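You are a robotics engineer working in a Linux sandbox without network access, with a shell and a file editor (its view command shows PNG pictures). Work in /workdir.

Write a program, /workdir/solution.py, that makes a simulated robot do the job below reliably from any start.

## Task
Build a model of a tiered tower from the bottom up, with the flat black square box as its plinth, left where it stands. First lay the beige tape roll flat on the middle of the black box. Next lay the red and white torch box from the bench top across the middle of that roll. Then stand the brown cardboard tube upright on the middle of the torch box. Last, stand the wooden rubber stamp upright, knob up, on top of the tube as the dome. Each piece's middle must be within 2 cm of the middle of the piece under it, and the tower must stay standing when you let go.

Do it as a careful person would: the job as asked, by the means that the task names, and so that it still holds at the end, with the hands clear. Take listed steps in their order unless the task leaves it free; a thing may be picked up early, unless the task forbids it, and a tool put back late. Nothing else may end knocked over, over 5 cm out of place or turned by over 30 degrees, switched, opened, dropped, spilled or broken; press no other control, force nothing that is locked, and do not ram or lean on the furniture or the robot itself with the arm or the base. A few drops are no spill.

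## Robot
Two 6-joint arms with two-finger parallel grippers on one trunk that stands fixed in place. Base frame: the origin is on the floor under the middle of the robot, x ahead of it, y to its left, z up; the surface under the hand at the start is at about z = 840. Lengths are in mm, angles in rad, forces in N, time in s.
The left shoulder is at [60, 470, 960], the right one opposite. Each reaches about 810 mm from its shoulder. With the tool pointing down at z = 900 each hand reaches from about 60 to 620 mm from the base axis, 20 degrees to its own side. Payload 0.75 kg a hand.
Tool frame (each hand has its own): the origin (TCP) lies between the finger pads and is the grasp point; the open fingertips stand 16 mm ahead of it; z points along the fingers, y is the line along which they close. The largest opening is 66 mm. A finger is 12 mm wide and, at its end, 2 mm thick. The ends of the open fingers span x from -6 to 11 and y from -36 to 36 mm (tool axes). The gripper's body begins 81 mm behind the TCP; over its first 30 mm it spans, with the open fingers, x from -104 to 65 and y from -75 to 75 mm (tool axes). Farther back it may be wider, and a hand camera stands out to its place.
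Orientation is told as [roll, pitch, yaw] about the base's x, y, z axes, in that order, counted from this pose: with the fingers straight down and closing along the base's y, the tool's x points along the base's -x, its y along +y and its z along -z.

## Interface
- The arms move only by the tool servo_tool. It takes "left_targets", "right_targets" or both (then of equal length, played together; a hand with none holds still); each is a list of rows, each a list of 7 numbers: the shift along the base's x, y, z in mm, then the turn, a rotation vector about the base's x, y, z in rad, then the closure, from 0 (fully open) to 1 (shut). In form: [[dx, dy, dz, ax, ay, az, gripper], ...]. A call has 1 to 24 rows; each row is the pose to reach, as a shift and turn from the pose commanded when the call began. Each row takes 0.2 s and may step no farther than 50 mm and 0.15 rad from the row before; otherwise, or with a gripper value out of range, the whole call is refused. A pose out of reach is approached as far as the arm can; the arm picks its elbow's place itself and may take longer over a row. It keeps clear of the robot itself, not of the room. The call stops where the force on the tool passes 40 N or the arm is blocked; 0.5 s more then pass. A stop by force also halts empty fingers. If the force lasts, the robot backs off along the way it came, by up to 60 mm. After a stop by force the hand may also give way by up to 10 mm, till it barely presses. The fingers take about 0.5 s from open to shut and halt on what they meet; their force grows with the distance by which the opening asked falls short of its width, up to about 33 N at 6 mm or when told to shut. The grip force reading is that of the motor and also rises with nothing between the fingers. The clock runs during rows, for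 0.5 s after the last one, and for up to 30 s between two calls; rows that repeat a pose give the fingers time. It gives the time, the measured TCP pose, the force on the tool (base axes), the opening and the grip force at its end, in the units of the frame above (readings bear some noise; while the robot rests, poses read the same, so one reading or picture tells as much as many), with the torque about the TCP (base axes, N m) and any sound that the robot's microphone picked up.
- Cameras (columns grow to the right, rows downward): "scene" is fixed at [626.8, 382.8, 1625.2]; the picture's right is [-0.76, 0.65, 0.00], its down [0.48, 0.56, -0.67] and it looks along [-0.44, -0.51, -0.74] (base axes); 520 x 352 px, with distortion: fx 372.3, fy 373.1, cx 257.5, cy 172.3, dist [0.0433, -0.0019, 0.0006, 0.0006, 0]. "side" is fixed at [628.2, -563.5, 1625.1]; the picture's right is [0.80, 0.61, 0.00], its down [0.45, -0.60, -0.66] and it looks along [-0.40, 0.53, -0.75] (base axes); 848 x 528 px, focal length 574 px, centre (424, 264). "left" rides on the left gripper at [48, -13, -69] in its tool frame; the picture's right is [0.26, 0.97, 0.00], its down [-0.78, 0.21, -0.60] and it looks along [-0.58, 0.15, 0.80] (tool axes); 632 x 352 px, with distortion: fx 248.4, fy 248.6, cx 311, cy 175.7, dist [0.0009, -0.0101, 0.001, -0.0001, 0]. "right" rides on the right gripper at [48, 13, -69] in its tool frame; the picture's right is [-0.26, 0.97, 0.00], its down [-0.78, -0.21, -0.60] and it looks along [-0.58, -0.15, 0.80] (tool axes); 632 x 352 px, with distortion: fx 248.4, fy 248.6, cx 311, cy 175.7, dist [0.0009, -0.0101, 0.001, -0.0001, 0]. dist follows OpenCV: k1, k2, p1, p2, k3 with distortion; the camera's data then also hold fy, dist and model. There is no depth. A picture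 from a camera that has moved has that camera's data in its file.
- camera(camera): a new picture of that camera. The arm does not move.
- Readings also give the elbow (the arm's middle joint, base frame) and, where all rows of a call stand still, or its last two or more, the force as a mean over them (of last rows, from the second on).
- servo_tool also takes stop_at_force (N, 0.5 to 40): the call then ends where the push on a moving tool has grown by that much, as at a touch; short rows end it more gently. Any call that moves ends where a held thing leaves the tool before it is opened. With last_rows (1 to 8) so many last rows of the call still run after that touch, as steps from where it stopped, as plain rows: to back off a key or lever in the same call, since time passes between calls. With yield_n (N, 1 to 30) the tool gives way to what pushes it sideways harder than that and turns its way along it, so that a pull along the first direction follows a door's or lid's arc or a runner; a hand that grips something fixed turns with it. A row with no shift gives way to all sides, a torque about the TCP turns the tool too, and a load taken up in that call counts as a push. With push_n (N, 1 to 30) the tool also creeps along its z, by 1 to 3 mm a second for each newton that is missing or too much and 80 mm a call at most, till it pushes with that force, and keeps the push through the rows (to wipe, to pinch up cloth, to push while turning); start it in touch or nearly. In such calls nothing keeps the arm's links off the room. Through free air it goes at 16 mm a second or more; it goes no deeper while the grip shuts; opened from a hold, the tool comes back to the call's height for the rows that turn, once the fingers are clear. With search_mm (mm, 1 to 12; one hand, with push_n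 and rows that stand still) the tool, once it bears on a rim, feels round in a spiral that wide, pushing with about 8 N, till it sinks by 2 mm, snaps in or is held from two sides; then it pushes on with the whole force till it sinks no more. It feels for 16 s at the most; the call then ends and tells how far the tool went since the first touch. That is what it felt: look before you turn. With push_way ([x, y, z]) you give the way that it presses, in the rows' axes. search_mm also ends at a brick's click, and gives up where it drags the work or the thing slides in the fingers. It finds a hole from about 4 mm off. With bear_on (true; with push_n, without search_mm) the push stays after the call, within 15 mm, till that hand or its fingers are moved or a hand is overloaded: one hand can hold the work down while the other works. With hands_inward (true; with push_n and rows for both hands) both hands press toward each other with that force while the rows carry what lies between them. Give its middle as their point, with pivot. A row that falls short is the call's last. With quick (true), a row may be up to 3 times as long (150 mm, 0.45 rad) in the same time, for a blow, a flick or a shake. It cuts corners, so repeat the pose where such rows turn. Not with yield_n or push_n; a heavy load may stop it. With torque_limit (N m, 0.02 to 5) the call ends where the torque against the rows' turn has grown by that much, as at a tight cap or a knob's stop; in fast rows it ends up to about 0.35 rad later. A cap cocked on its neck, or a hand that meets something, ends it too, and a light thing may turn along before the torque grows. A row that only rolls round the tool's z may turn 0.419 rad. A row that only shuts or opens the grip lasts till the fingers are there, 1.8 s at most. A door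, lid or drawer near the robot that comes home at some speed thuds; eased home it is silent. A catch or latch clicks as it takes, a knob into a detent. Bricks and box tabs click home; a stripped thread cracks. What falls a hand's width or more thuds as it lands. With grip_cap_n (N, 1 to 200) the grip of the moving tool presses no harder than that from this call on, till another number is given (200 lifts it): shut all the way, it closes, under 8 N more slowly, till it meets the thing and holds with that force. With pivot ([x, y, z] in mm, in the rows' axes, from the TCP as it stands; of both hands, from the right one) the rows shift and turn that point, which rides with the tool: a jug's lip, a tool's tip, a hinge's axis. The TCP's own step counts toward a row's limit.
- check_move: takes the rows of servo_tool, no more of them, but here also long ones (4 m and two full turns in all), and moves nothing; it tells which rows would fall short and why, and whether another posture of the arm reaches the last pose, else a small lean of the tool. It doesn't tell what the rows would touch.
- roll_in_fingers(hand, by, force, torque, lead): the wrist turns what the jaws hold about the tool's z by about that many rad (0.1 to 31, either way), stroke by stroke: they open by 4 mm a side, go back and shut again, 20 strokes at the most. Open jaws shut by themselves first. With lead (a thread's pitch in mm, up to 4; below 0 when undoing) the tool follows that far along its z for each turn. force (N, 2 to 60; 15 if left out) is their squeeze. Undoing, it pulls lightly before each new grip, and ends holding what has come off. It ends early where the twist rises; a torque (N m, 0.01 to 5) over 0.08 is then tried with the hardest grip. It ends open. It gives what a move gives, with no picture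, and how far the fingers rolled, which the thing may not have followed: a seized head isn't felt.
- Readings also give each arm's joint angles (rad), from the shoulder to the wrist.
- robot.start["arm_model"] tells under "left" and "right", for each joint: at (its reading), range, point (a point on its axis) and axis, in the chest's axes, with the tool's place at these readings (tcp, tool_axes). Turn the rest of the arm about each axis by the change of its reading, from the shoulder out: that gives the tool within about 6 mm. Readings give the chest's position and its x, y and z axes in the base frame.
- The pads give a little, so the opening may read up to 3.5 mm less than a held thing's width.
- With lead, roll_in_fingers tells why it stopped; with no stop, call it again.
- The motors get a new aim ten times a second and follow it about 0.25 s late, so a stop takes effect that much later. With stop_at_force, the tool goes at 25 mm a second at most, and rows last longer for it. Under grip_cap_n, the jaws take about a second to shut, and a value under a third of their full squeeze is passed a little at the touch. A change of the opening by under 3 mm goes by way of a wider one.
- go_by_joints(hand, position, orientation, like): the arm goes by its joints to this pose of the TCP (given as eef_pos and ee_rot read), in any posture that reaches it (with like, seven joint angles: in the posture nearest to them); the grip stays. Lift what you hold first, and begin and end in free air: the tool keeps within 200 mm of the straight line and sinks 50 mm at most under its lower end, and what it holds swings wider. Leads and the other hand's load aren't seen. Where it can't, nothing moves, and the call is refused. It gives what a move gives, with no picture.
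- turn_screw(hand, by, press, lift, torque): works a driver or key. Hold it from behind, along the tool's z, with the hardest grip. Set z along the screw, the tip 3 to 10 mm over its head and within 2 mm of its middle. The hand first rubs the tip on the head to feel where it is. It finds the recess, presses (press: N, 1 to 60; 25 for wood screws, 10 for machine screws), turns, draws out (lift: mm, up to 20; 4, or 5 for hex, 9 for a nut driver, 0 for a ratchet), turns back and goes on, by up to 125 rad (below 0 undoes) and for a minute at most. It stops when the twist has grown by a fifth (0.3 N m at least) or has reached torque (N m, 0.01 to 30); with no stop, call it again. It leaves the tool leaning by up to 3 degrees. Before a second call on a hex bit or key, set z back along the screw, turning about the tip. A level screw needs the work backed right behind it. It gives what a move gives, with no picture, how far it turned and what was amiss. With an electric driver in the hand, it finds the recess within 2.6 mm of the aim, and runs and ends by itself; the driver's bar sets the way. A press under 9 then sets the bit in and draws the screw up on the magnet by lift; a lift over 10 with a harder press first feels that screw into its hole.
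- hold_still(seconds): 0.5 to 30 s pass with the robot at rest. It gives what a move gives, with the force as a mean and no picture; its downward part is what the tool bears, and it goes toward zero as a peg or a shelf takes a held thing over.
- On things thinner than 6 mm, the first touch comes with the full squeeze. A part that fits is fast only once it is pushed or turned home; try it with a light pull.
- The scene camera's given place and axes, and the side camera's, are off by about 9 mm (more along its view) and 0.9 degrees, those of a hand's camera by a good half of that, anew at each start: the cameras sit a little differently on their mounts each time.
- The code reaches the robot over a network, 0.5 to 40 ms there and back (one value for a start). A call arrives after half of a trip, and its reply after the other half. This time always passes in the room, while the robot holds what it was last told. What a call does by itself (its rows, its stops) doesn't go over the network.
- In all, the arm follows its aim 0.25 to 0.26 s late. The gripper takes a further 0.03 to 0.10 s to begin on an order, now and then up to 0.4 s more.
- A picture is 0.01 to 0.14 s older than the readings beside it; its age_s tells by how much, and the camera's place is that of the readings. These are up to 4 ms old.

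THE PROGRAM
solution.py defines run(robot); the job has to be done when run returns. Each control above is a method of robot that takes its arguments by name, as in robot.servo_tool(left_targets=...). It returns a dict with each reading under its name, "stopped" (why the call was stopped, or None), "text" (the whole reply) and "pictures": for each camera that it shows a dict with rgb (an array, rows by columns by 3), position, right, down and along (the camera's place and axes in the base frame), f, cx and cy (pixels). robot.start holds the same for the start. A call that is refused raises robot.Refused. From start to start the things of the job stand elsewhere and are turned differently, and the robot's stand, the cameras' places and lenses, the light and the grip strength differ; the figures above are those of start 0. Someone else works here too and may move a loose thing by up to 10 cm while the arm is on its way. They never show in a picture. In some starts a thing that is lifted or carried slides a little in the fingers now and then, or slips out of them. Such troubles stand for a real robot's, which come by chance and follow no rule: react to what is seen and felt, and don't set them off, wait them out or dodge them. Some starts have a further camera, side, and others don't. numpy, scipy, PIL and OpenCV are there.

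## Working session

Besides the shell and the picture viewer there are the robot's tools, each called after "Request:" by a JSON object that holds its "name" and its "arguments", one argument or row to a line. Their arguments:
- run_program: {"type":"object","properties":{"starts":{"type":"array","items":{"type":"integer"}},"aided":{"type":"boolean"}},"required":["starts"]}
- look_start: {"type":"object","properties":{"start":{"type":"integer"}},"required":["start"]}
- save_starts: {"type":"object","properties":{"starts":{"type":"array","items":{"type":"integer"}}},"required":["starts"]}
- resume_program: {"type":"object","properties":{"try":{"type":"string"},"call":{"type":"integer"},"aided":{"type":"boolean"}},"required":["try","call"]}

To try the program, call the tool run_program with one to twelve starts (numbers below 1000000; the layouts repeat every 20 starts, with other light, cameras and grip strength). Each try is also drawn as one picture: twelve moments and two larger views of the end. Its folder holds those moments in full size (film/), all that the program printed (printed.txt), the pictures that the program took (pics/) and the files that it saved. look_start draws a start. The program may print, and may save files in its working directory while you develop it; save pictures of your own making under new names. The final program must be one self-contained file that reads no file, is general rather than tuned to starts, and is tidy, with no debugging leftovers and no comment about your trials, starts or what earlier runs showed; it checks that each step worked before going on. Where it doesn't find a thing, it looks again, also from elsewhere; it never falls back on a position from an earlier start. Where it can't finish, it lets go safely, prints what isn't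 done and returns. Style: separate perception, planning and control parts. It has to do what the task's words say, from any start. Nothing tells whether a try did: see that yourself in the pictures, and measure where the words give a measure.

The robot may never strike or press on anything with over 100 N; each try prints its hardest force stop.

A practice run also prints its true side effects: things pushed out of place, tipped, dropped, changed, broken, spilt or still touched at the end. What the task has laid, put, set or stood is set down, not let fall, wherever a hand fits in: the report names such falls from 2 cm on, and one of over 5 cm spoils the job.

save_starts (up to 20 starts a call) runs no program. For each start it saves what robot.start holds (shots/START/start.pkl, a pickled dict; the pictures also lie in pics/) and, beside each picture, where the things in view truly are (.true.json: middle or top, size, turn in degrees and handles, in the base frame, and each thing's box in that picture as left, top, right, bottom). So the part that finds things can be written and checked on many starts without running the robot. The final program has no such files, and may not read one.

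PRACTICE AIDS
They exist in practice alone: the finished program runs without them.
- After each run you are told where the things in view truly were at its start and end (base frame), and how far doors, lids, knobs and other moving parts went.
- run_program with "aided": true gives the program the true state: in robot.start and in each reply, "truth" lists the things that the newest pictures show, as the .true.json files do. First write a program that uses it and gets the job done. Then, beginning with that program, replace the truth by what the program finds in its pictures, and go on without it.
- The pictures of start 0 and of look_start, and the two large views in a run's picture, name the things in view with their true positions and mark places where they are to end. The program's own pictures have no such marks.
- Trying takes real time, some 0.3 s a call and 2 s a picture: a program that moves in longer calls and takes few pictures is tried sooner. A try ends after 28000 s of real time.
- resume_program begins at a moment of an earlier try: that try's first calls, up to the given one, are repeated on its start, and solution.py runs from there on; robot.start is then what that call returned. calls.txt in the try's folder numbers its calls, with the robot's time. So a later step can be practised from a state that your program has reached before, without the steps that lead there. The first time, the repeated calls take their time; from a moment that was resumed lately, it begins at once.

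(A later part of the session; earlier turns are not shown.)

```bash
    """A Gaussian belief about the arms' errors, the cameras' places and the pieces' poses."""
    JOINT_ERROR = np.radians([1.0, 1.0, 1.0, 3.0, 2.5, 1.2])
    JOINT_SAG = np.radians([0.0, 0.1, 0.1, 0.5, 0.8, 0.0])      # for 100 mm of lever
    JOINT_WOBBLE = np.radians([0.12, 0.15, 0.15, 0.3, 0.3, 0.3])
    WOBBLE_TRAVEL = 0.5         # rad of motion over which the wobble becomes a new one

    def __init__(self, arms, readings, pictures):
        self.arms, self.readings = arms, readings
        self.values, self.slots, self.covariance = {}, {}, np.zeros((0, 0))
        self.known = set()      # pieces whose pose is believed
        self.loose = set()      # of these, the ones that may be a good way off it
        self.holder = {}        # the hand that holds a piece; its pose is then in that tool frame
        for hand in HANDS:
            self._add(("offset", hand), np.zeros(6), self.JOINT_ERROR)
            self._add(("sag", hand), np.zeros(6), self.JOINT_SAG)
            self._add(("wobble", hand), np.zeros(6), self.JOINT_WOBBLE)
            self._add(("base", hand), np.zeros(3), [3.0] * 3)
            self._add(("tip", hand), np.zeros(3), [2.0, 2.0, 3.5])
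        for name, picture in pictures.items():
            if name in HANDS:
                mount = inv(readings[name].pose) @ picture.pose
                self._add(("camera", name), mount, [4.5] * 3 + [0.008] * 3)
            else:
                self._add(("camera", name), picture.pose, [11.0] * 3 + [0.014] * 3)
        for piece in TOWER:
            self._add(piece, np.eye(4), np.zeros(6))

    def _add(self, key, value, spread):
        start = len(self.covariance)
        self.values[key], self.slots[key] = value, slice(start, start + len(spread))
        self.covariance = np.pad(self.covariance, (0, len(spread)))
        self.covariance[self.slots[key], self.slots[key]] = np.diag(np.square(spread))

    def copy(self):
        twin = object.__new__(Belief)
        twin.__dict__ = {name: value.copy() for name, value in self.__dict__.items()}
        return twin

    def stepped(self, step):
        """The values after a step through the space of all unknowns."""
        values = dict(self.values)
        for key, slot in self.slots.items():
            if step[slot].any():
                old = values[key]
                values[key] = nudged(old, step[slot]) if old.ndim == 2 else old + step[slot]
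        return values

    # ---- poses that follow from the belief

    def joint_error(self, hand, joints, values=None):
        values = values or self.values
        tool, axes, points = self.arms[hand].chain(joints)
        arm = apply(tool, [0, 0, -100]) - points
        lever = (axes[:, 1] * arm[:, 0] - axes[:, 0] * arm[:, 1]) / 100
        return values["offset", hand] + values["wobble", hand] + values["sag", hand] * lever

    def tool(self, hand, values=None):
        """Where the fingers truly are."""
        values = values or self.values
        arm, reading = self.arms[hand], self.readings[hand]
        true = arm.pose(reading.joints + self.joint_error(hand, reading.joints, values))
        flange = true @ inv(arm.pose(reading.joints)) @ reading.pose
        return shifted(flange, values["base", hand]) @ frame(position=values["tip", hand])

    def joints_for(self, hand, pose):
        """The joint readings at which the fingers truly have that pose, or None."""
        flange = shifted(pose @ frame(position=-self.values["tip", hand]),
                         -self.values["base", hand])
        joints = self.arms[hand].joints(flange)
        return None if joints is None else joints - self.joint_error(hand, joints)

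    def camera(self, name, values=None):
        values = values or self.values
        own = values["camera", name]
        return self.tool(name, values) @ own if name in HANDS else own

    def pose(self, body, values=None):
        """The pose of a piece or of a hand."""
        values = values or self.values
        if body in HANDS:
            return self.tool(body, values)
        if body in self.holder:
            return self.tool(self.holder[body], values) @ values[body]
        return values[body]

    def pieces(self):
        return [piece for piece in TOWER if piece in self.known]

    def _derivative(self, pose_of, keys):
        """How a pose shifts and turns with each unknown."""
        pose, size = pose_of(self.values), len(self.covariance)
        columns = np.zeros((6, size))
        for key in keys:
            for i in range(size)[self.slots[key]]:
                moved = pose_of(self.stepped(1e-3 * (np.arange(size) == i)))
                columns[:, i] = step_between(pose, moved) / 1e-3
        return columns

    def _arm_keys(self, hand):
        return [(kind, hand) for kind in ("offset", "sag", "wobble", "base", "tip") if hand]

    def motion(self, body, camera):
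        """How a body moves against a camera with each unknown: a twist about the origin."""
        hand = body if body in HANDS else self.holder.get(body)
        body_keys = self._arm_keys(hand) + ([] if body in HANDS else [body])
        camera_keys = self._arm_keys(camera if camera in HANDS else None) + [("camera", camera)]
        total = 0
        for sign, keys, pose_of in ((1, body_keys, lambda v: self.pose(body, v)),
                                    (-1, camera_keys, lambda v: self.camera(camera, v))):
            if hand == camera:
                keys = [key for key in keys if key not in self._arm_keys(hand)]
            twist = self._derivative(pose_of, keys)
            twist[:3] += np.cross(pose_of(self.values)[:3, 3], twist[3:].T).T
            total = total + sign * twist
        return total

    # ---- what happens between pictures

    def read(self, readings):
        for hand in HANDS:
            travel = norm(readings[hand].joints - self.readings[hand].joints)
            kept, slot = np.exp(-travel / self.WOBBLE_TRAVEL), self.slots["wobble", hand]
            self.values["wobble", hand] = self.values["wobble", hand] * kept
            self.covariance[slot] *= kept
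            self.covariance[:, slot] *= kept
            self.covariance[slot, slot] += np.diag(self.JOINT_WOBBLE ** 2 * (1 - kept ** 2))
        self.readings = readings

    def doubt(self, piece, spread):
        """The piece may have moved by about that much (three shifts, three turns)."""
        self.covariance[self.slots[piece], self.slots[piece]] += np.diag(np.square(spread))
        self.loose.add(piece)

    def put(self, piece, pose, spread):
        """Believes the piece to be free and near that pose, whatever was believed before."""
        self.forget(piece)
        self.known.add(piece)
        self.values[piece] = pose
        self.doubt(piece, spread)

    def forget(self, piece):
        self.known.discard(piece)
        self.loose.discard(piece)
        self.holder.pop(piece, None)
        self.covariance[self.slots[piece]] = 0
        self.covariance[:, self.slots[piece]] = 0

    def hand_over(self, piece, hand):
        """From now on the piece moves with that hand, or, with None, stays where it is."""
        def anew(values):
            pose = self.pose(piece, values)
            return inv(self.tool(hand, values)) @ pose if hand else pose

        change = np.eye(len(self.covariance))
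        keys = self._arm_keys(hand or self.holder[piece]) + [piece]
        change[self.slots[piece]] = self._derivative(anew, keys)
        self.covariance = change @ self.covariance @ change.T
        self.values[piece] = anew(self.values)
        if hand:
            self.holder[piece] = hand
        else:
            del self.holder[piece]


class View:
    """What a picture should show, by the belief."""

    def __init__(self, belief, picture, values=None):
        self.belief, self.picture = belief, picture
        self.camera = belief.camera(picture.camera, values)
        self.eye = self.camera[:3, 3]
        self.poses = {body: belief.pose(body, values) for body in [*belief.pieces(), *HANDS]}
        self.screens = [(piece, solid, inv(self.poses[piece]), -0.2)
                        for piece in belief.pieces() for solid in piece.solids]
        for hand, reading in belief.readings.items():
            own = hand == picture.camera
            for part, place in hand_parts(reading.opening)[:4 if own else None]:
                self.screens.append((hand, part, inv(self.poses[hand] @ place), 1.2 if own else 3))
            for link in [] if own else belief.arms[hand].links(reading.joints):
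                self.screens.append((hand, LINK, inv(link), 3))

    def visible(self, points, body, inside=False):
        """Which points on (or inside) a body nothing hides."""
        seen = self.picture.shows(*self.picture.project(self.camera, points))
        for owner, solid, into, margin in self.screens:
            if owner == body and (inside or body in HANDS) or not seen.any():
                continue
            seen[seen] = ~solid.hides(apply(into, self.eye), apply(into, points[seen]),
                                      -0.8 if owner == body else margin)
        return seen

    def outline(self, body, gap, pose=None):
        """Points about gap px apart on the edges of a piece or of the fingers, with tangents."""
        pose = self.poses[body] if pose is None else pose
        eye = apply(inv(pose), self.eye)
        if body in HANDS:
            half = np.array([0, self.belief.readings[body].opening / 2, 0])
            edges = [along_line((start + half) * [1, side, 1], (end + half) * [1, side, 1], 2)
                     for start, end in np.array(FINGER_EDGES) for side in (-1, 1)]
        else:
            spacing = gap * max(70, norm(eye - UP * body.height / 2)) / self.picture.focal[0]
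            edges = [solid.outline(eye, spacing) for solid in body.solids]
        points, tangents = stacked(edges)
        return apply(pose, points), tangents @ pose[:3, :3].T

    def normals(self, points, tangents):
        """The pixels of edge points, the edges' normals there and the depths."""
        pixels, depth = self.picture.project(self.camera, points)
        along = unit(self.picture.project(self.camera, points + 0.05 * tangents)[0] - pixels)
        return pixels, along[..., ::-1] * [-1, 1], depth

    def edges(self, bodies, motions, gap):
        """All visible edge points: body number, pixel, normal, depth, motion with the unknowns."""
        rows = []
        for number, body in enumerate(bodies):
            points, tangents = self.outline(body, gap)
            seen = self.visible(points, body)
            points, tangents = points[seen], tangents[seen]
            pixels, normals, depth = self.normals(points, tangents)
            shift = np.stack([self.picture.project(self.camera, points + 0.01 * axis)[0] - pixels
                              for axis in np.eye(3)], -1) / 0.01
            twist = np.concatenate([shift, np.cross(points[:, None], shift)], -1)
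            rows.append((np.full(len(points), number), pixels, normals, depth,
                         twist @ motions[number]))
        return [np.concatenate(column) for column in zip(*rows)]

    def colour_match(self, piece):
        """The share of the piece that is in sight, and how well the colours there suit it."""
        points = apply(self.poses[piece], piece.body)
        seen = self.visible(points, piece, inside=True)
        pixels, _ = self.picture.project(self.camera, points[seen])
        likeness = self.picture.likeness(piece)[self.picture.index(pixels)]
        return seen.mean(), likeness.mean() if seen.any() else 0.0


class Match:
    """The belief that best lays the outlines of some bodies on the edges in a picture."""
    FEWEST_POINTS = 20

    def __init__(self, belief, picture, bodies):
        self.belief, self.picture, self.bodies = belief, picture, bodies
        self.motions = [belief.motion(body, picture.camera) for body in bodies]
        spread, axes = np.linalg.eigh(belief.covariance)
        self.root = axes * np.sqrt(np.maximum(spread, 0))
        self.support = dict.fromkeys(bodies, 0.0)      # share of its outline found
        self.count = dict.fromkeys(bodies, 0)
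        self.guess, self.information = self._search(), np.eye(len(self.root))
        for spread in (2.2, 1.5, 1.0, 0.8, 0.8):
            self._refine(spread)

    def _edges(self, guess, gap):
        view = View(self.belief, self.picture, self.belief.stepped(self.root @ guess))
        *rest, motion = view.edges(self.bodies, self.motions, gap)
        return *rest, motion @ self.root

    def _search(self):
        """Tries many draws from the belief and breeds the best, on ever sharper edges."""
        nothing = np.zeros(len(self.root))
        _, pixels, normals, _, motion = self._edges(nothing, 6)
        if len(pixels) < 8:
            return nothing
        keep = np.unique(np.linspace(0, len(pixels) - 1, 160).astype(int))
        pixels, normals, motion = pixels[keep], normals[keep], motion[keep].reshape(-1, len(nothing))
        _, sizes, modes = np.linalg.svd(motion / np.sqrt(len(pixels)), full_matrices=False)
        sizes, modes = sizes[:8], modes[:8]
        if sizes[0] < 1.5:
            return nothing
        motion = motion @ modes.T
        random = np.random.default_rng(0)
        draws = random.normal(size=(2000 if sizes[0] > 5 else 400, len(sizes)))
        draws[0] = 0
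        for level, scatter in ((0, 3), (0, 3), (1, 2), (1, 1.5), (1, 1.2), (2, 0.8), (2, 0.5)):
            moved = pixels + (draws @ motion.T).reshape(len(draws), -1, 2)
            found = self.picture.edge_evidence(level, moved, normals).sum(1)
            best = draws[np.argsort(0.15 * (draws ** 2).sum(1) - 3 * found / len(pixels) ** 0.5)[:25]]
            widths = 1 / np.sqrt(3 * (sizes / scatter) ** 2 + 8)
            draws = np.vstack([best, np.repeat(best, 20, 0)
                               + widths * random.normal(size=(500, len(sizes)))])
        return best[0] @ modes

    def _refine(self, spread):
        """One Gauss-Newton step toward the edges within about spread px."""
        numbers, pixels, normals, depth, motion = self._edges(self.guess, 4)
        if len(pixels) < 8:
            return
        millimetre = self.picture.focal[0] / depth
        offsets, trust = self.picture.nearest_edges(
            pixels, normals, np.hypot(spread, np.minimum(0.35 * millimetre, 1.5)))
        weights = trust / (1.5 ** 2 + (1.2 * millimetre) ** 2)
        slopes = np.einsum("pi,pij->pj", normals, motion)
        self.information = slopes.T @ (slopes * weights[:, None]) + np.eye(len(self.guess))
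        self.guess = self.guess + np.linalg.solve(
            self.information, slopes.T @ (weights * offsets) - self.guess)
        for number, body in enumerate(self.bodies):
            own = numbers == number
            self.count[body] = own.sum()
            self.support[body] = (trust[own] > 0.5).sum() / max(own.sum(), self.FEWEST_POINTS)

    def result(self):
        belief = self.belief.copy()
        belief.values = belief.stepped(self.root @ self.guess)
        belief.covariance = self.root @ np.linalg.solve(self.information, self.root.T)
        belief.loose -= set(self.bodies)
        return belief


class Perception:
    """Keeps the belief true to the pictures, and finds pieces whose place is unknown."""
    SUPPORT = 0.6                                    # share of an outline that confirms a piece
    NUDGED = (7, 7, 0.5, 0.01, 0.01, 0.12)
    SPOTTED = (12, 12, 0.5, 0.004, 0.004, 0.15)
    TUMBLED = (12, 12, 4, 0.08, 0.08, 0.15)
    BENCH_AREA = ((200, 800), (-640, 640))

    def __init__(self, arms, readings, pictures):
        self.belief = Belief(arms, readings, pictures)
        self.bench_colours = {}

    def absorb(self, picture):
        """Updates the belief; returns the pieces that the picture confirms."""
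        if self.bench_colours.get(picture.camera) is None:
            self.bench_colours[picture.camera] = picture.wood_colour()
        picture.bench_colour = self.bench_colours[picture.camera]
        if picture.camera in HANDS and picture.camera not in self.belief.holder.values():
            self._confirm(picture, [picture.camera], 0.8)
        view = View(self.belief, picture)
        in_sight = [piece for piece in self.belief.pieces()
                    if view.visible(view.outline(piece, 4)[0], piece).sum() >= Match.FEWEST_POINTS]
        loose = [piece for piece in in_sight if piece in self.belief.loose]
        confirmed = self._confirm(picture, [p for p in in_sight if p not in loose], self.SUPPORT)
        for piece in loose:
            confirmed += self._confirm(picture, [piece], self.SUPPORT)
        return confirmed

    def _confirm(self, picture, bodies, support):
        """Matches the bodies together, leaving out those whose outline isn't there."""
        while bodies:
            match = Match(self.belief, picture, bodies)
            worst = min(bodies, key=match.support.get)
            if match.support[worst] >= support:
                self.belief = match.result()
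                break
            bodies = [body for body in bodies if body != worst]
        return bodies

    def find(self, picture, piece, toppled=False):
        """Searches the bench and the top of the plinth for the piece; True if it is found."""
        if picture.bench_colour is None:
            return False
        best, best_score = None, 0.0
        for pose in self._candidates(picture, piece, toppled):
            trial = self.belief.copy()
            trial.put(piece, pose, self.TUMBLED if toppled else self.SPOTTED)
            match = Match(trial, picture, [piece])
            trial = match.result()
            share, colour = View(trial, picture).colour_match(piece)
            score = match.support[piece] + 0.4 * colour
            if (match.support[piece] > 0.72 and match.count[piece] >= 30 and colour > 0.45
                    and share > 0.6 and score > best_score and self._has_room(trial, piece)):
                best, best_score = trial, score
        if best is not None:
            self.belief = best
        return best is not None

    @staticmethod
    def _has_room(belief, piece):
        points = apply(belief.pose(piece), piece.body)
        return all(other.distance(belief.pose(other), points).min() > -3
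                   for other in belief.pieces() if other is not piece)

    def _spots(self):
        """A grid of points on the surfaces where a piece may rest."""
        spots = corners(*[np.arange(*span, 6) for span in self.BENCH_AREA], [BENCH_Z])
        if PLINTH in self.belief.known:
            covered = PLINTH.distance(self.belief.pose(PLINTH), spots + UP * 20) < 0
            spots[covered, 2] += PLINTH.height
        return spots

    def _candidates(self, picture, piece, toppled):
        """The few poses where the picture has the piece's colours and roughly its outline."""
        belief = self.belief.copy()
        belief.forget(piece)
        view, spots = View(belief, picture), self._spots()
        likeness = picture.likeness(piece)
        spots = spots[view.visible(spots + UP * min(piece.height / 2, 30), piece)]
        headings = np.arange(0, 2 * np.pi, np.pi / 16)
        rests = [(np.eye(4), headings[:len(headings) // piece.symmetry] if piece.symmetry else [0])]
        rests += [(rest, headings) for rest in piece.toppled if toppled]
        found = []
        for rest, turns in rests:
            for heading in turns:
                pose = frame(turn(UP * heading)) @ rest
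                pixels, depth = picture.project(view.camera, spots[:, None] + apply(pose, piece.body))
                shown = picture.shows(pixels, depth)
                colour = (likeness[picture.index(pixels)] * shown).sum(1) / np.maximum(
                    shown.sum(1), 0.7 * len(piece.body))
                hopeful = np.argsort(-colour)[:400]
                hopeful = hopeful[colour[hopeful] > 0.45]
                tiles = np.floor(spots[hopeful] / 70) @ [1, 100, 10000]
                for tile in np.unique(tiles):
                    group = hopeful[tiles == tile]
                    scores = self._outline_scores(view, piece, pose, spots[group]) + 0.6 * colour[group]
                    found.append((scores.max(), shifted(pose, spots[group[scores.argmax()]])))
        chosen = []
        for _, pose in sorted(found, key=lambda entry: -entry[0]):
            if len(chosen) < 4 and all(norm(piece.middle(pose) - piece.middle(other)) > 18
                                       or abs(pose[:3, 2] @ other[:3, 2]) < 0.7 for other in chosen):
                chosen.append(pose)
        return chosen

    @staticmethod
    def _outline_scores(view, piece, pose, spots):
        middle = spots.mean(0)
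        placed = shifted(pose, middle)
        points, tangents = view.outline(piece, 7, placed)
        eye, local = apply(inv(placed), view.eye), apply(inv(placed), points)
        seen = ~np.any([solid.hides(eye, local, -0.8) for solid in piece.solids], axis=0)
        pixels, normals, depth = view.normals(points[seen] + (spots - middle)[:, None], tangents[seen])
        shown = view.picture.shows(pixels, depth)
        evidence = sum(view.picture.edge_evidence(level, pixels, normals) for level in (0, 1)) / 2
        return (evidence * shown).sum(1) / np.maximum(shown.sum(1), 0.7 * seen.sum() + 1)


E
cat > dev_lib.py <<'E'
import glob,pickle,json,time,sys
for _f in sorted(glob.glob('/workdir/src/[1-5]*.py')): exec(compile(open(_f).read(),_f,'exec'))
from dev_view import mont,pics
np.set_printoptions(precision=2,suppress=True,linewidth=200)
TN={'flat dark box':PLINTH,'beige tape roll':ROLL,'torch box':TORCH,'empty label core':TUBE,'rubber stamp':STAMP}
def setup(st):
    chest=frame_of_axes(st['chest axes'],st['chest position'])
    arms={h:Kinematics(st['arm_model'][h],chest) for h in HANDS}
    P={c:Picture(c,d) for c,d in st['pictures'].items()}
    return arms,P,Perception(arms,{h:Reading.of(st,h) for h in HANDS},P)
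def overlay(belief,pic,sc=1,hands=False):
    im=cv2.resize(pic.rgb[:,:,::-1].astype(np.uint8),None,fx=sc,fy=sc,interpolation=cv2.INTER_CUBIC);v=View(belief,pic)
    for b in belief.pieces()+([pic.camera] if pic.camera in HANDS else []):
        X,t=v.outline(b,4);s=v.visible(X,b)
        if not s.any():continue
        u,n,d=v.normals(X[s],t[s]);w=pic.nearest_edges(u,n,np.hypot(.8,np.minimum(.35*pic.focal[0]/d,1.5)))[1]
        for q,ww in zip(u,w):
            x,y=np.rint((q+.5)*sc-.5).astype(int);im[max(y-1,0):y+1,max(x-1,0):x+1]=(0,255,0) if ww>.5 else (0,0,255)
    if hands:
        g=np.mgrid[4:pic.size[0]-4:4,4:pic.size[1]-4:4].reshape(2,-1).T;X=apply(v.camera,np.c_[(g-pic.centre)/pic.focal,np.ones(len(g))]*1500)
        v.screens=[s for s in v.screens if s[0] in HANDS]
        for x,y in g[~v.visible(X,None)]: im[int(y*sc),int(x*sc)]=(255,255,0)
    return im
def shot_truth(s):
    tr={}
    for f in glob.glob(f'/workdir/shots/{s}/pics/*.true.json'):
        for t in json.load(open(f))['things']:
            if t['name'] in TN: tr[TN[t['name']]]=t
    return tr
E
cat > /tmp/z.py <<'E'
import sys; sys.path.insert(0,'/workdir')
from dev_lib import *
L=pickle.load(open('runs/003_start1/log.pkl','rb'));arms,P,per=setup(L[0][1])
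for n,r in L[1::9]:
    if 'left_eef_pos' in r:
        for h in HANDS:
            rd=Reading.of(r,h);print(h,step_between(arms[h].pose(rd.joints),rd.pose)[:3],(arms[h].joints(rd.pose)-rd.joints)*1000)
ims=[]
for i,(c,p,st,tr,n) in enumerate(pics('003_start1')):
    if i in(24,26,27,28,29,30):
        per.belief.read({h:Reading.of(st,h) for h in HANDS});pic=Picture(c,p);per.absorb(pic);ims.append(cv2.resize(overlay(per.belief,pic,1,True),(632,352)) if i>28 else overlay(per.belief,pic,1,True))
mont(ims,3,'v/a.png')
E
python3 /tmp/z.py
```

```text
left [-0.02  0.26 -0.53] [ 0.07 -0.01  1.86 -1.11  0.25 -2.18]
right [-0.08 -0.13 -0.54] [ 0.47 -0.91  2.57 -1.02 -1.64  0.53]
left [-0.09  0.14  0.19] [ 0.22 -1.22  0.26 -0.92 -0.65 -0.06]
right [ 0.06 -0.1  -0.28] [ 0.2   0.41  0.66 -0.75 -0.06  2.41]
```

View /workdir/v/a.png

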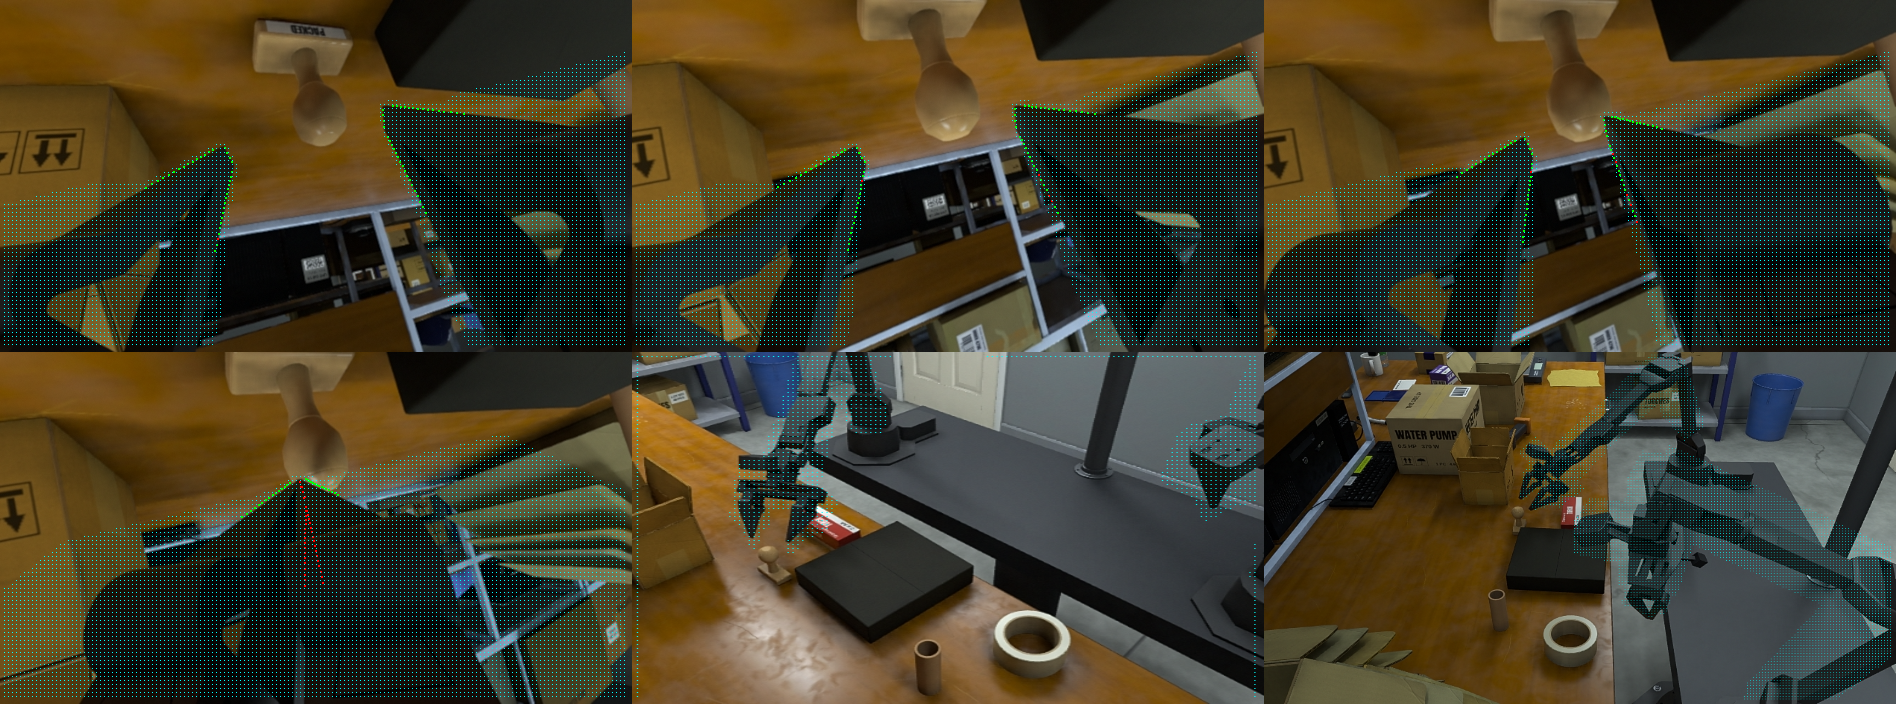

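```bash
cd /workdir && ls && cat src/10_geometry.py
```

```text
dev_armfit.py
dev_base.py
dev_col.py
dev_collect.py
dev_finger.py
dev_fingmask.py
dev_geo.py
dev_kin.py
dev_lib.py
dev_list.py
dev_mont.py
dev_mount.py
dev_pnp.py
dev_shape.py
dev_shape2.py
dev_view.py
pics
runs
shots
solution.py
src
start0
v
"""Builds a tiered tower on the black box: tape roll, torch box, cardboard tube, rubber stamp.

Perception fits the known shapes of the pieces to the edges in the pictures. The same fit
calibrates the arms and the cameras, whose readings are a few degrees off. Planning chooses a
hand, a grip and a route that are in reach and clear. Control moves the soft joints there.
Lengths are in mm, angles in rad, poses are 4 x 4 matrices.
"""
import itertools
from dataclasses import dataclass

import cv2
import numpy as np
from numpy.linalg import inv, norm
from scipy.ndimage import gaussian_filter1d
from scipy.spatial import ConvexHull
from scipy.spatial.transform import Rotation

HANDS = ("left", "right")
BENCH_Z = 840.0
UP = np.array([0.0, 0.0, 1.0])


class Trouble(Exception):
    """A step did not go as it should; the job takes stock and tries again."""


# ======================================================================================
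# Geometry
# ======================================================================================

def turn(vector):
    return cv2.Rodrigues(np.asarray(vector, float))[0]


def turn_of(matrix):
    return cv2.Rodrigues(np.ascontiguousarray(matrix))[0].ravel()


def frame(rotation=np.eye(3), position=(0, 0, 0)):
    pose = np.eye(4)
    pose[:3, :3], pose[:3, 3] = rotation, position
    return pose


def frame_of_axes(axes, position):
    """The pose whose x, y and z axes come nearest to the three given ones."""
    u, _, v = np.linalg.svd(np.transpose(axes))
    return frame(u @ v, position)


def apply(pose, points):
    return np.asarray(points) @ pose[:3, :3].T + pose[:3, 3]


def unit(vectors):
    return vectors / (norm(vectors, axis=-1, keepdims=True) + 1e-12)


def shifted(pose, shift):
    return frame(pose[:3, :3], pose[:3, 3] + shift)


def nudged(pose, step):
    """The pose shifted by step[:3] and turned about its own origin by step[3:]."""
    return frame(turn(step[3:]) @ pose[:3, :3], pose[:3, 3] + step[:3])


def step_between(start, end):
    return np.r_[end[:3, 3] - start[:3, 3], turn_of(end[:3, :3] @ start[:3, :3].T)]


def lean_of(pose):
    return np.arccos(np.clip(pose[2, 2], -1, 1))


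def levelled(pose, position):
    """The upright pose at that position that is turned most nearly like the given one."""
    axis = unit(np.cross(pose[:3, 2], UP))
    return frame(turn(axis * lean_of(pose)) @ pose[:3, :3], position)


def facing(heading, tilt):
    """A tool that closes level and leans from straight down by tilt, toward heading."""
    return turn(heading * UP) @ turn([0, -tilt, 0]) @ np.diag([-1.0, 1.0, -1.0])


def corners(xs, ys, zs):
    return np.array(list(itertools.product(xs, ys, zs)), float)


def circle(radius, z, count):
    angles = np.arange(count) * 2 * np.pi / count
    return np.c_[radius * np.cos(angles), radius * np.sin(angles), np.full(count, z)]


def stacked(parts):
    """Joins (points, tangents) pairs."""
    if not parts:
        return np.zeros((0, 3)), np.zeros((0, 3))
    return np.vstack([p for p, _ in parts]), np.vstack([t for _, t in parts])


def along_line(start, end, spacing):
    """Evenly spaced points within a straight edge, with its direction."""
    start, end = np.asarray(start, float), np.asarray(end, float)
    count = max(2, int(norm(end - start) / spacing))
    shares = (np.arange(count)[:, None] + 0.5) / count
    return start + shares * (end - start), np.tile(unit(end - start), (count, 1))


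class Convex:
    """A convex solid. Every solid tells how far points are from it and which ones it hides."""

    def __init__(self, vertices):
        self.vertices = np.asarray(vertices, float)
        planes = np.unique(ConvexHull(self.vertices).equations.round(6), axis=0)
        self.normals, self.offsets = planes[:, :3], planes[:, 3]

    def distance(self, points):
        return (points @ self.normals.T + self.offsets).max(1)

    def hides(self, eye, points, margin):
        outside = self.normals @ eye + self.offsets - margin
        rate = (points - eye) @ self.normals.T
        rate[abs(rate) < 1e-9] = 1e-9
        crossing = -outside / rate
        enters = np.where(rate < 0, crossing, 0).max(1, initial=0)
        leaves = np.where(rate > 0, crossing, 1).min(1, initial=1)
        return enters < leaves


class Block(Convex):
    """A box around the z axis. Its outline is the edges of the faces turned to the eye."""

    def __init__(self, length, width, bottom, top):
        self.half = np.array([length, width, top - bottom]) / 2
        self.middle = UP * (top + bottom) / 2
        super().__init__(corners(*[(-1, 1)] * 3) * self.half + self.middle)

    def distance(self, points):
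        beyond = abs(points - self.middle) - self.half
        return norm(np.maximum(beyond, 0), axis=1) + np.minimum(beyond.max(1), 0)

    def outline(self, eye, spacing):
        edges = []
        for axis, signs in itertools.product(range(3), corners([0], (-1, 1), (-1, 1))):
            side = np.roll(signs, axis)
            if ((eye - self.middle) * side > self.half).any():
                centre = self.middle + side * self.half
                half = np.eye(3)[axis] * (self.half[axis] - 1.5)
                edges.append(along_line(centre - half, centre + half, spacing))
        return stacked(edges)


class Ring:
    """A hollow cylinder that stands on z = 0."""

    def __init__(self, outer, inner, height):
        self.outer, self.inner, self.height = outer, inner, height

    def distance(self, points):
        radius = norm(points[:, :2], axis=1)
        beyond = np.c_[np.maximum(radius - self.outer, self.inner - radius),
                       abs(points[:, 2] - self.height / 2) - self.height / 2]
        return norm(np.maximum(beyond, 0), axis=1) + np.minimum(beyond.max(1), 0)

    def hides(self, eye, points, margin):
        rays = points - eye

        def within(radius):
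            a, b = (rays[:, :2] ** 2).sum(1) + 1e-12, rays[:, :2] @ eye[:2]
            root = np.sqrt(np.maximum(b * b - a * (eye[:2] @ eye[:2] - radius ** 2), 0))
            return (-b - root) / a, (-b + root) / a

        rise = np.where(abs(rays[:, 2]) < 1e-9, 1e-9, rays[:, 2])
        ends = (np.array([[-margin], [self.height + margin]]) - eye[2]) / rise
        wall, bore = within(self.outer + margin), within(self.inner - margin)
        enters = np.maximum(np.maximum(ends.min(0), wall[0]), 0)
        leaves = np.minimum(np.minimum(ends.max(0), wall[1]), 1)
        return (enters < leaves) & ((enters < bore[0]) | (leaves > bore[1]))

    def outline(self, eye, spacing):
        edges = []
        for radius, z in itertools.product((self.outer, self.inner), (0, self.height)):
            rim = circle(radius, z, max(12, int(2 * np.pi * radius / spacing)))
            edges.append((rim, unit(np.cross(UP, rim))))
        reach = norm(eye[:2])
        for side in (-1, 1) if reach > self.outer else ():
            angle = np.arctan2(eye[1], eye[0]) + side * np.arccos(self.outer / reach)
            foot = self.outer * np.array([np.cos(angle), np.sin(angle), 0])
            edges.append(along_line(foot, foot + UP * self.height, spacing))
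        return stacked(edges)


class Lathe:
    """A solid turned about the z axis, given by (height, radius) pairs."""

    def __init__(self, profile):
        self.profile = np.array(profile, float).T
        arc = np.r_[0, np.cumsum(norm(np.diff(self.profile), axis=0))]
        self.z, self.r = (np.interp(np.linspace(0, arc[-1], 80), arc, c) for c in self.profile)
        self.normal_r = np.maximum(gaussian_filter1d(np.gradient(self.z), 2), 1e-3)
        self.normal_z = -gaussian_filter1d(np.gradient(self.r), 2)

    def distance(self, points):
        z = np.clip(points[..., 2], self.z[0], self.z[-1])
        sideways = norm(points[..., :2], axis=-1) - np.interp(z, *self.profile)
        beyond = abs(points[..., 2] - z)
        return np.where(beyond > 0, np.hypot(np.maximum(sideways, 0), beyond), sideways)

    def hides(self, eye, points, margin):
        rays = points - eye
        lengths = norm(rays, axis=1)[:, None]
        nearest = rays @ (UP * self.z.mean() - eye)[:, None] / lengths
        shares = np.clip((nearest + np.linspace(-35, 35, 24)) / lengths, 0, 1)
        return (self.distance(eye + shares[..., None] * rays[:, None]) < margin).any(1)

    def outline(self, eye, spacing):
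        cosine = ((self.r - (eye[2] - self.z) * self.normal_z / self.normal_r)
                  / (norm(eye[:2]) + 1e-6))
        grazed = abs(cosine) < 1
        edges = []
        for side in (-1, 1) if grazed.sum() > 2 else ():
            angle = np.arctan2(eye[1], eye[0]) + side * np.arccos(cosine[grazed])
            outward = np.c_[np.cos(angle), np.sin(angle)]
            points = np.c_[outward * self.r[grazed, None], self.z[grazed]]
            normals = np.c_[outward * self.normal_r[grazed, None], self.normal_z[grazed]]
            arc = np.r_[0, np.cumsum(norm(np.diff(points, axis=0), axis=1))]
            keep = np.unique(np.searchsorted(arc, np.arange(0, arc[-1], spacing)))
            edges.append((points[keep], unit(np.cross(normals, eye - points))[keep]))
        return stacked(edges)
```

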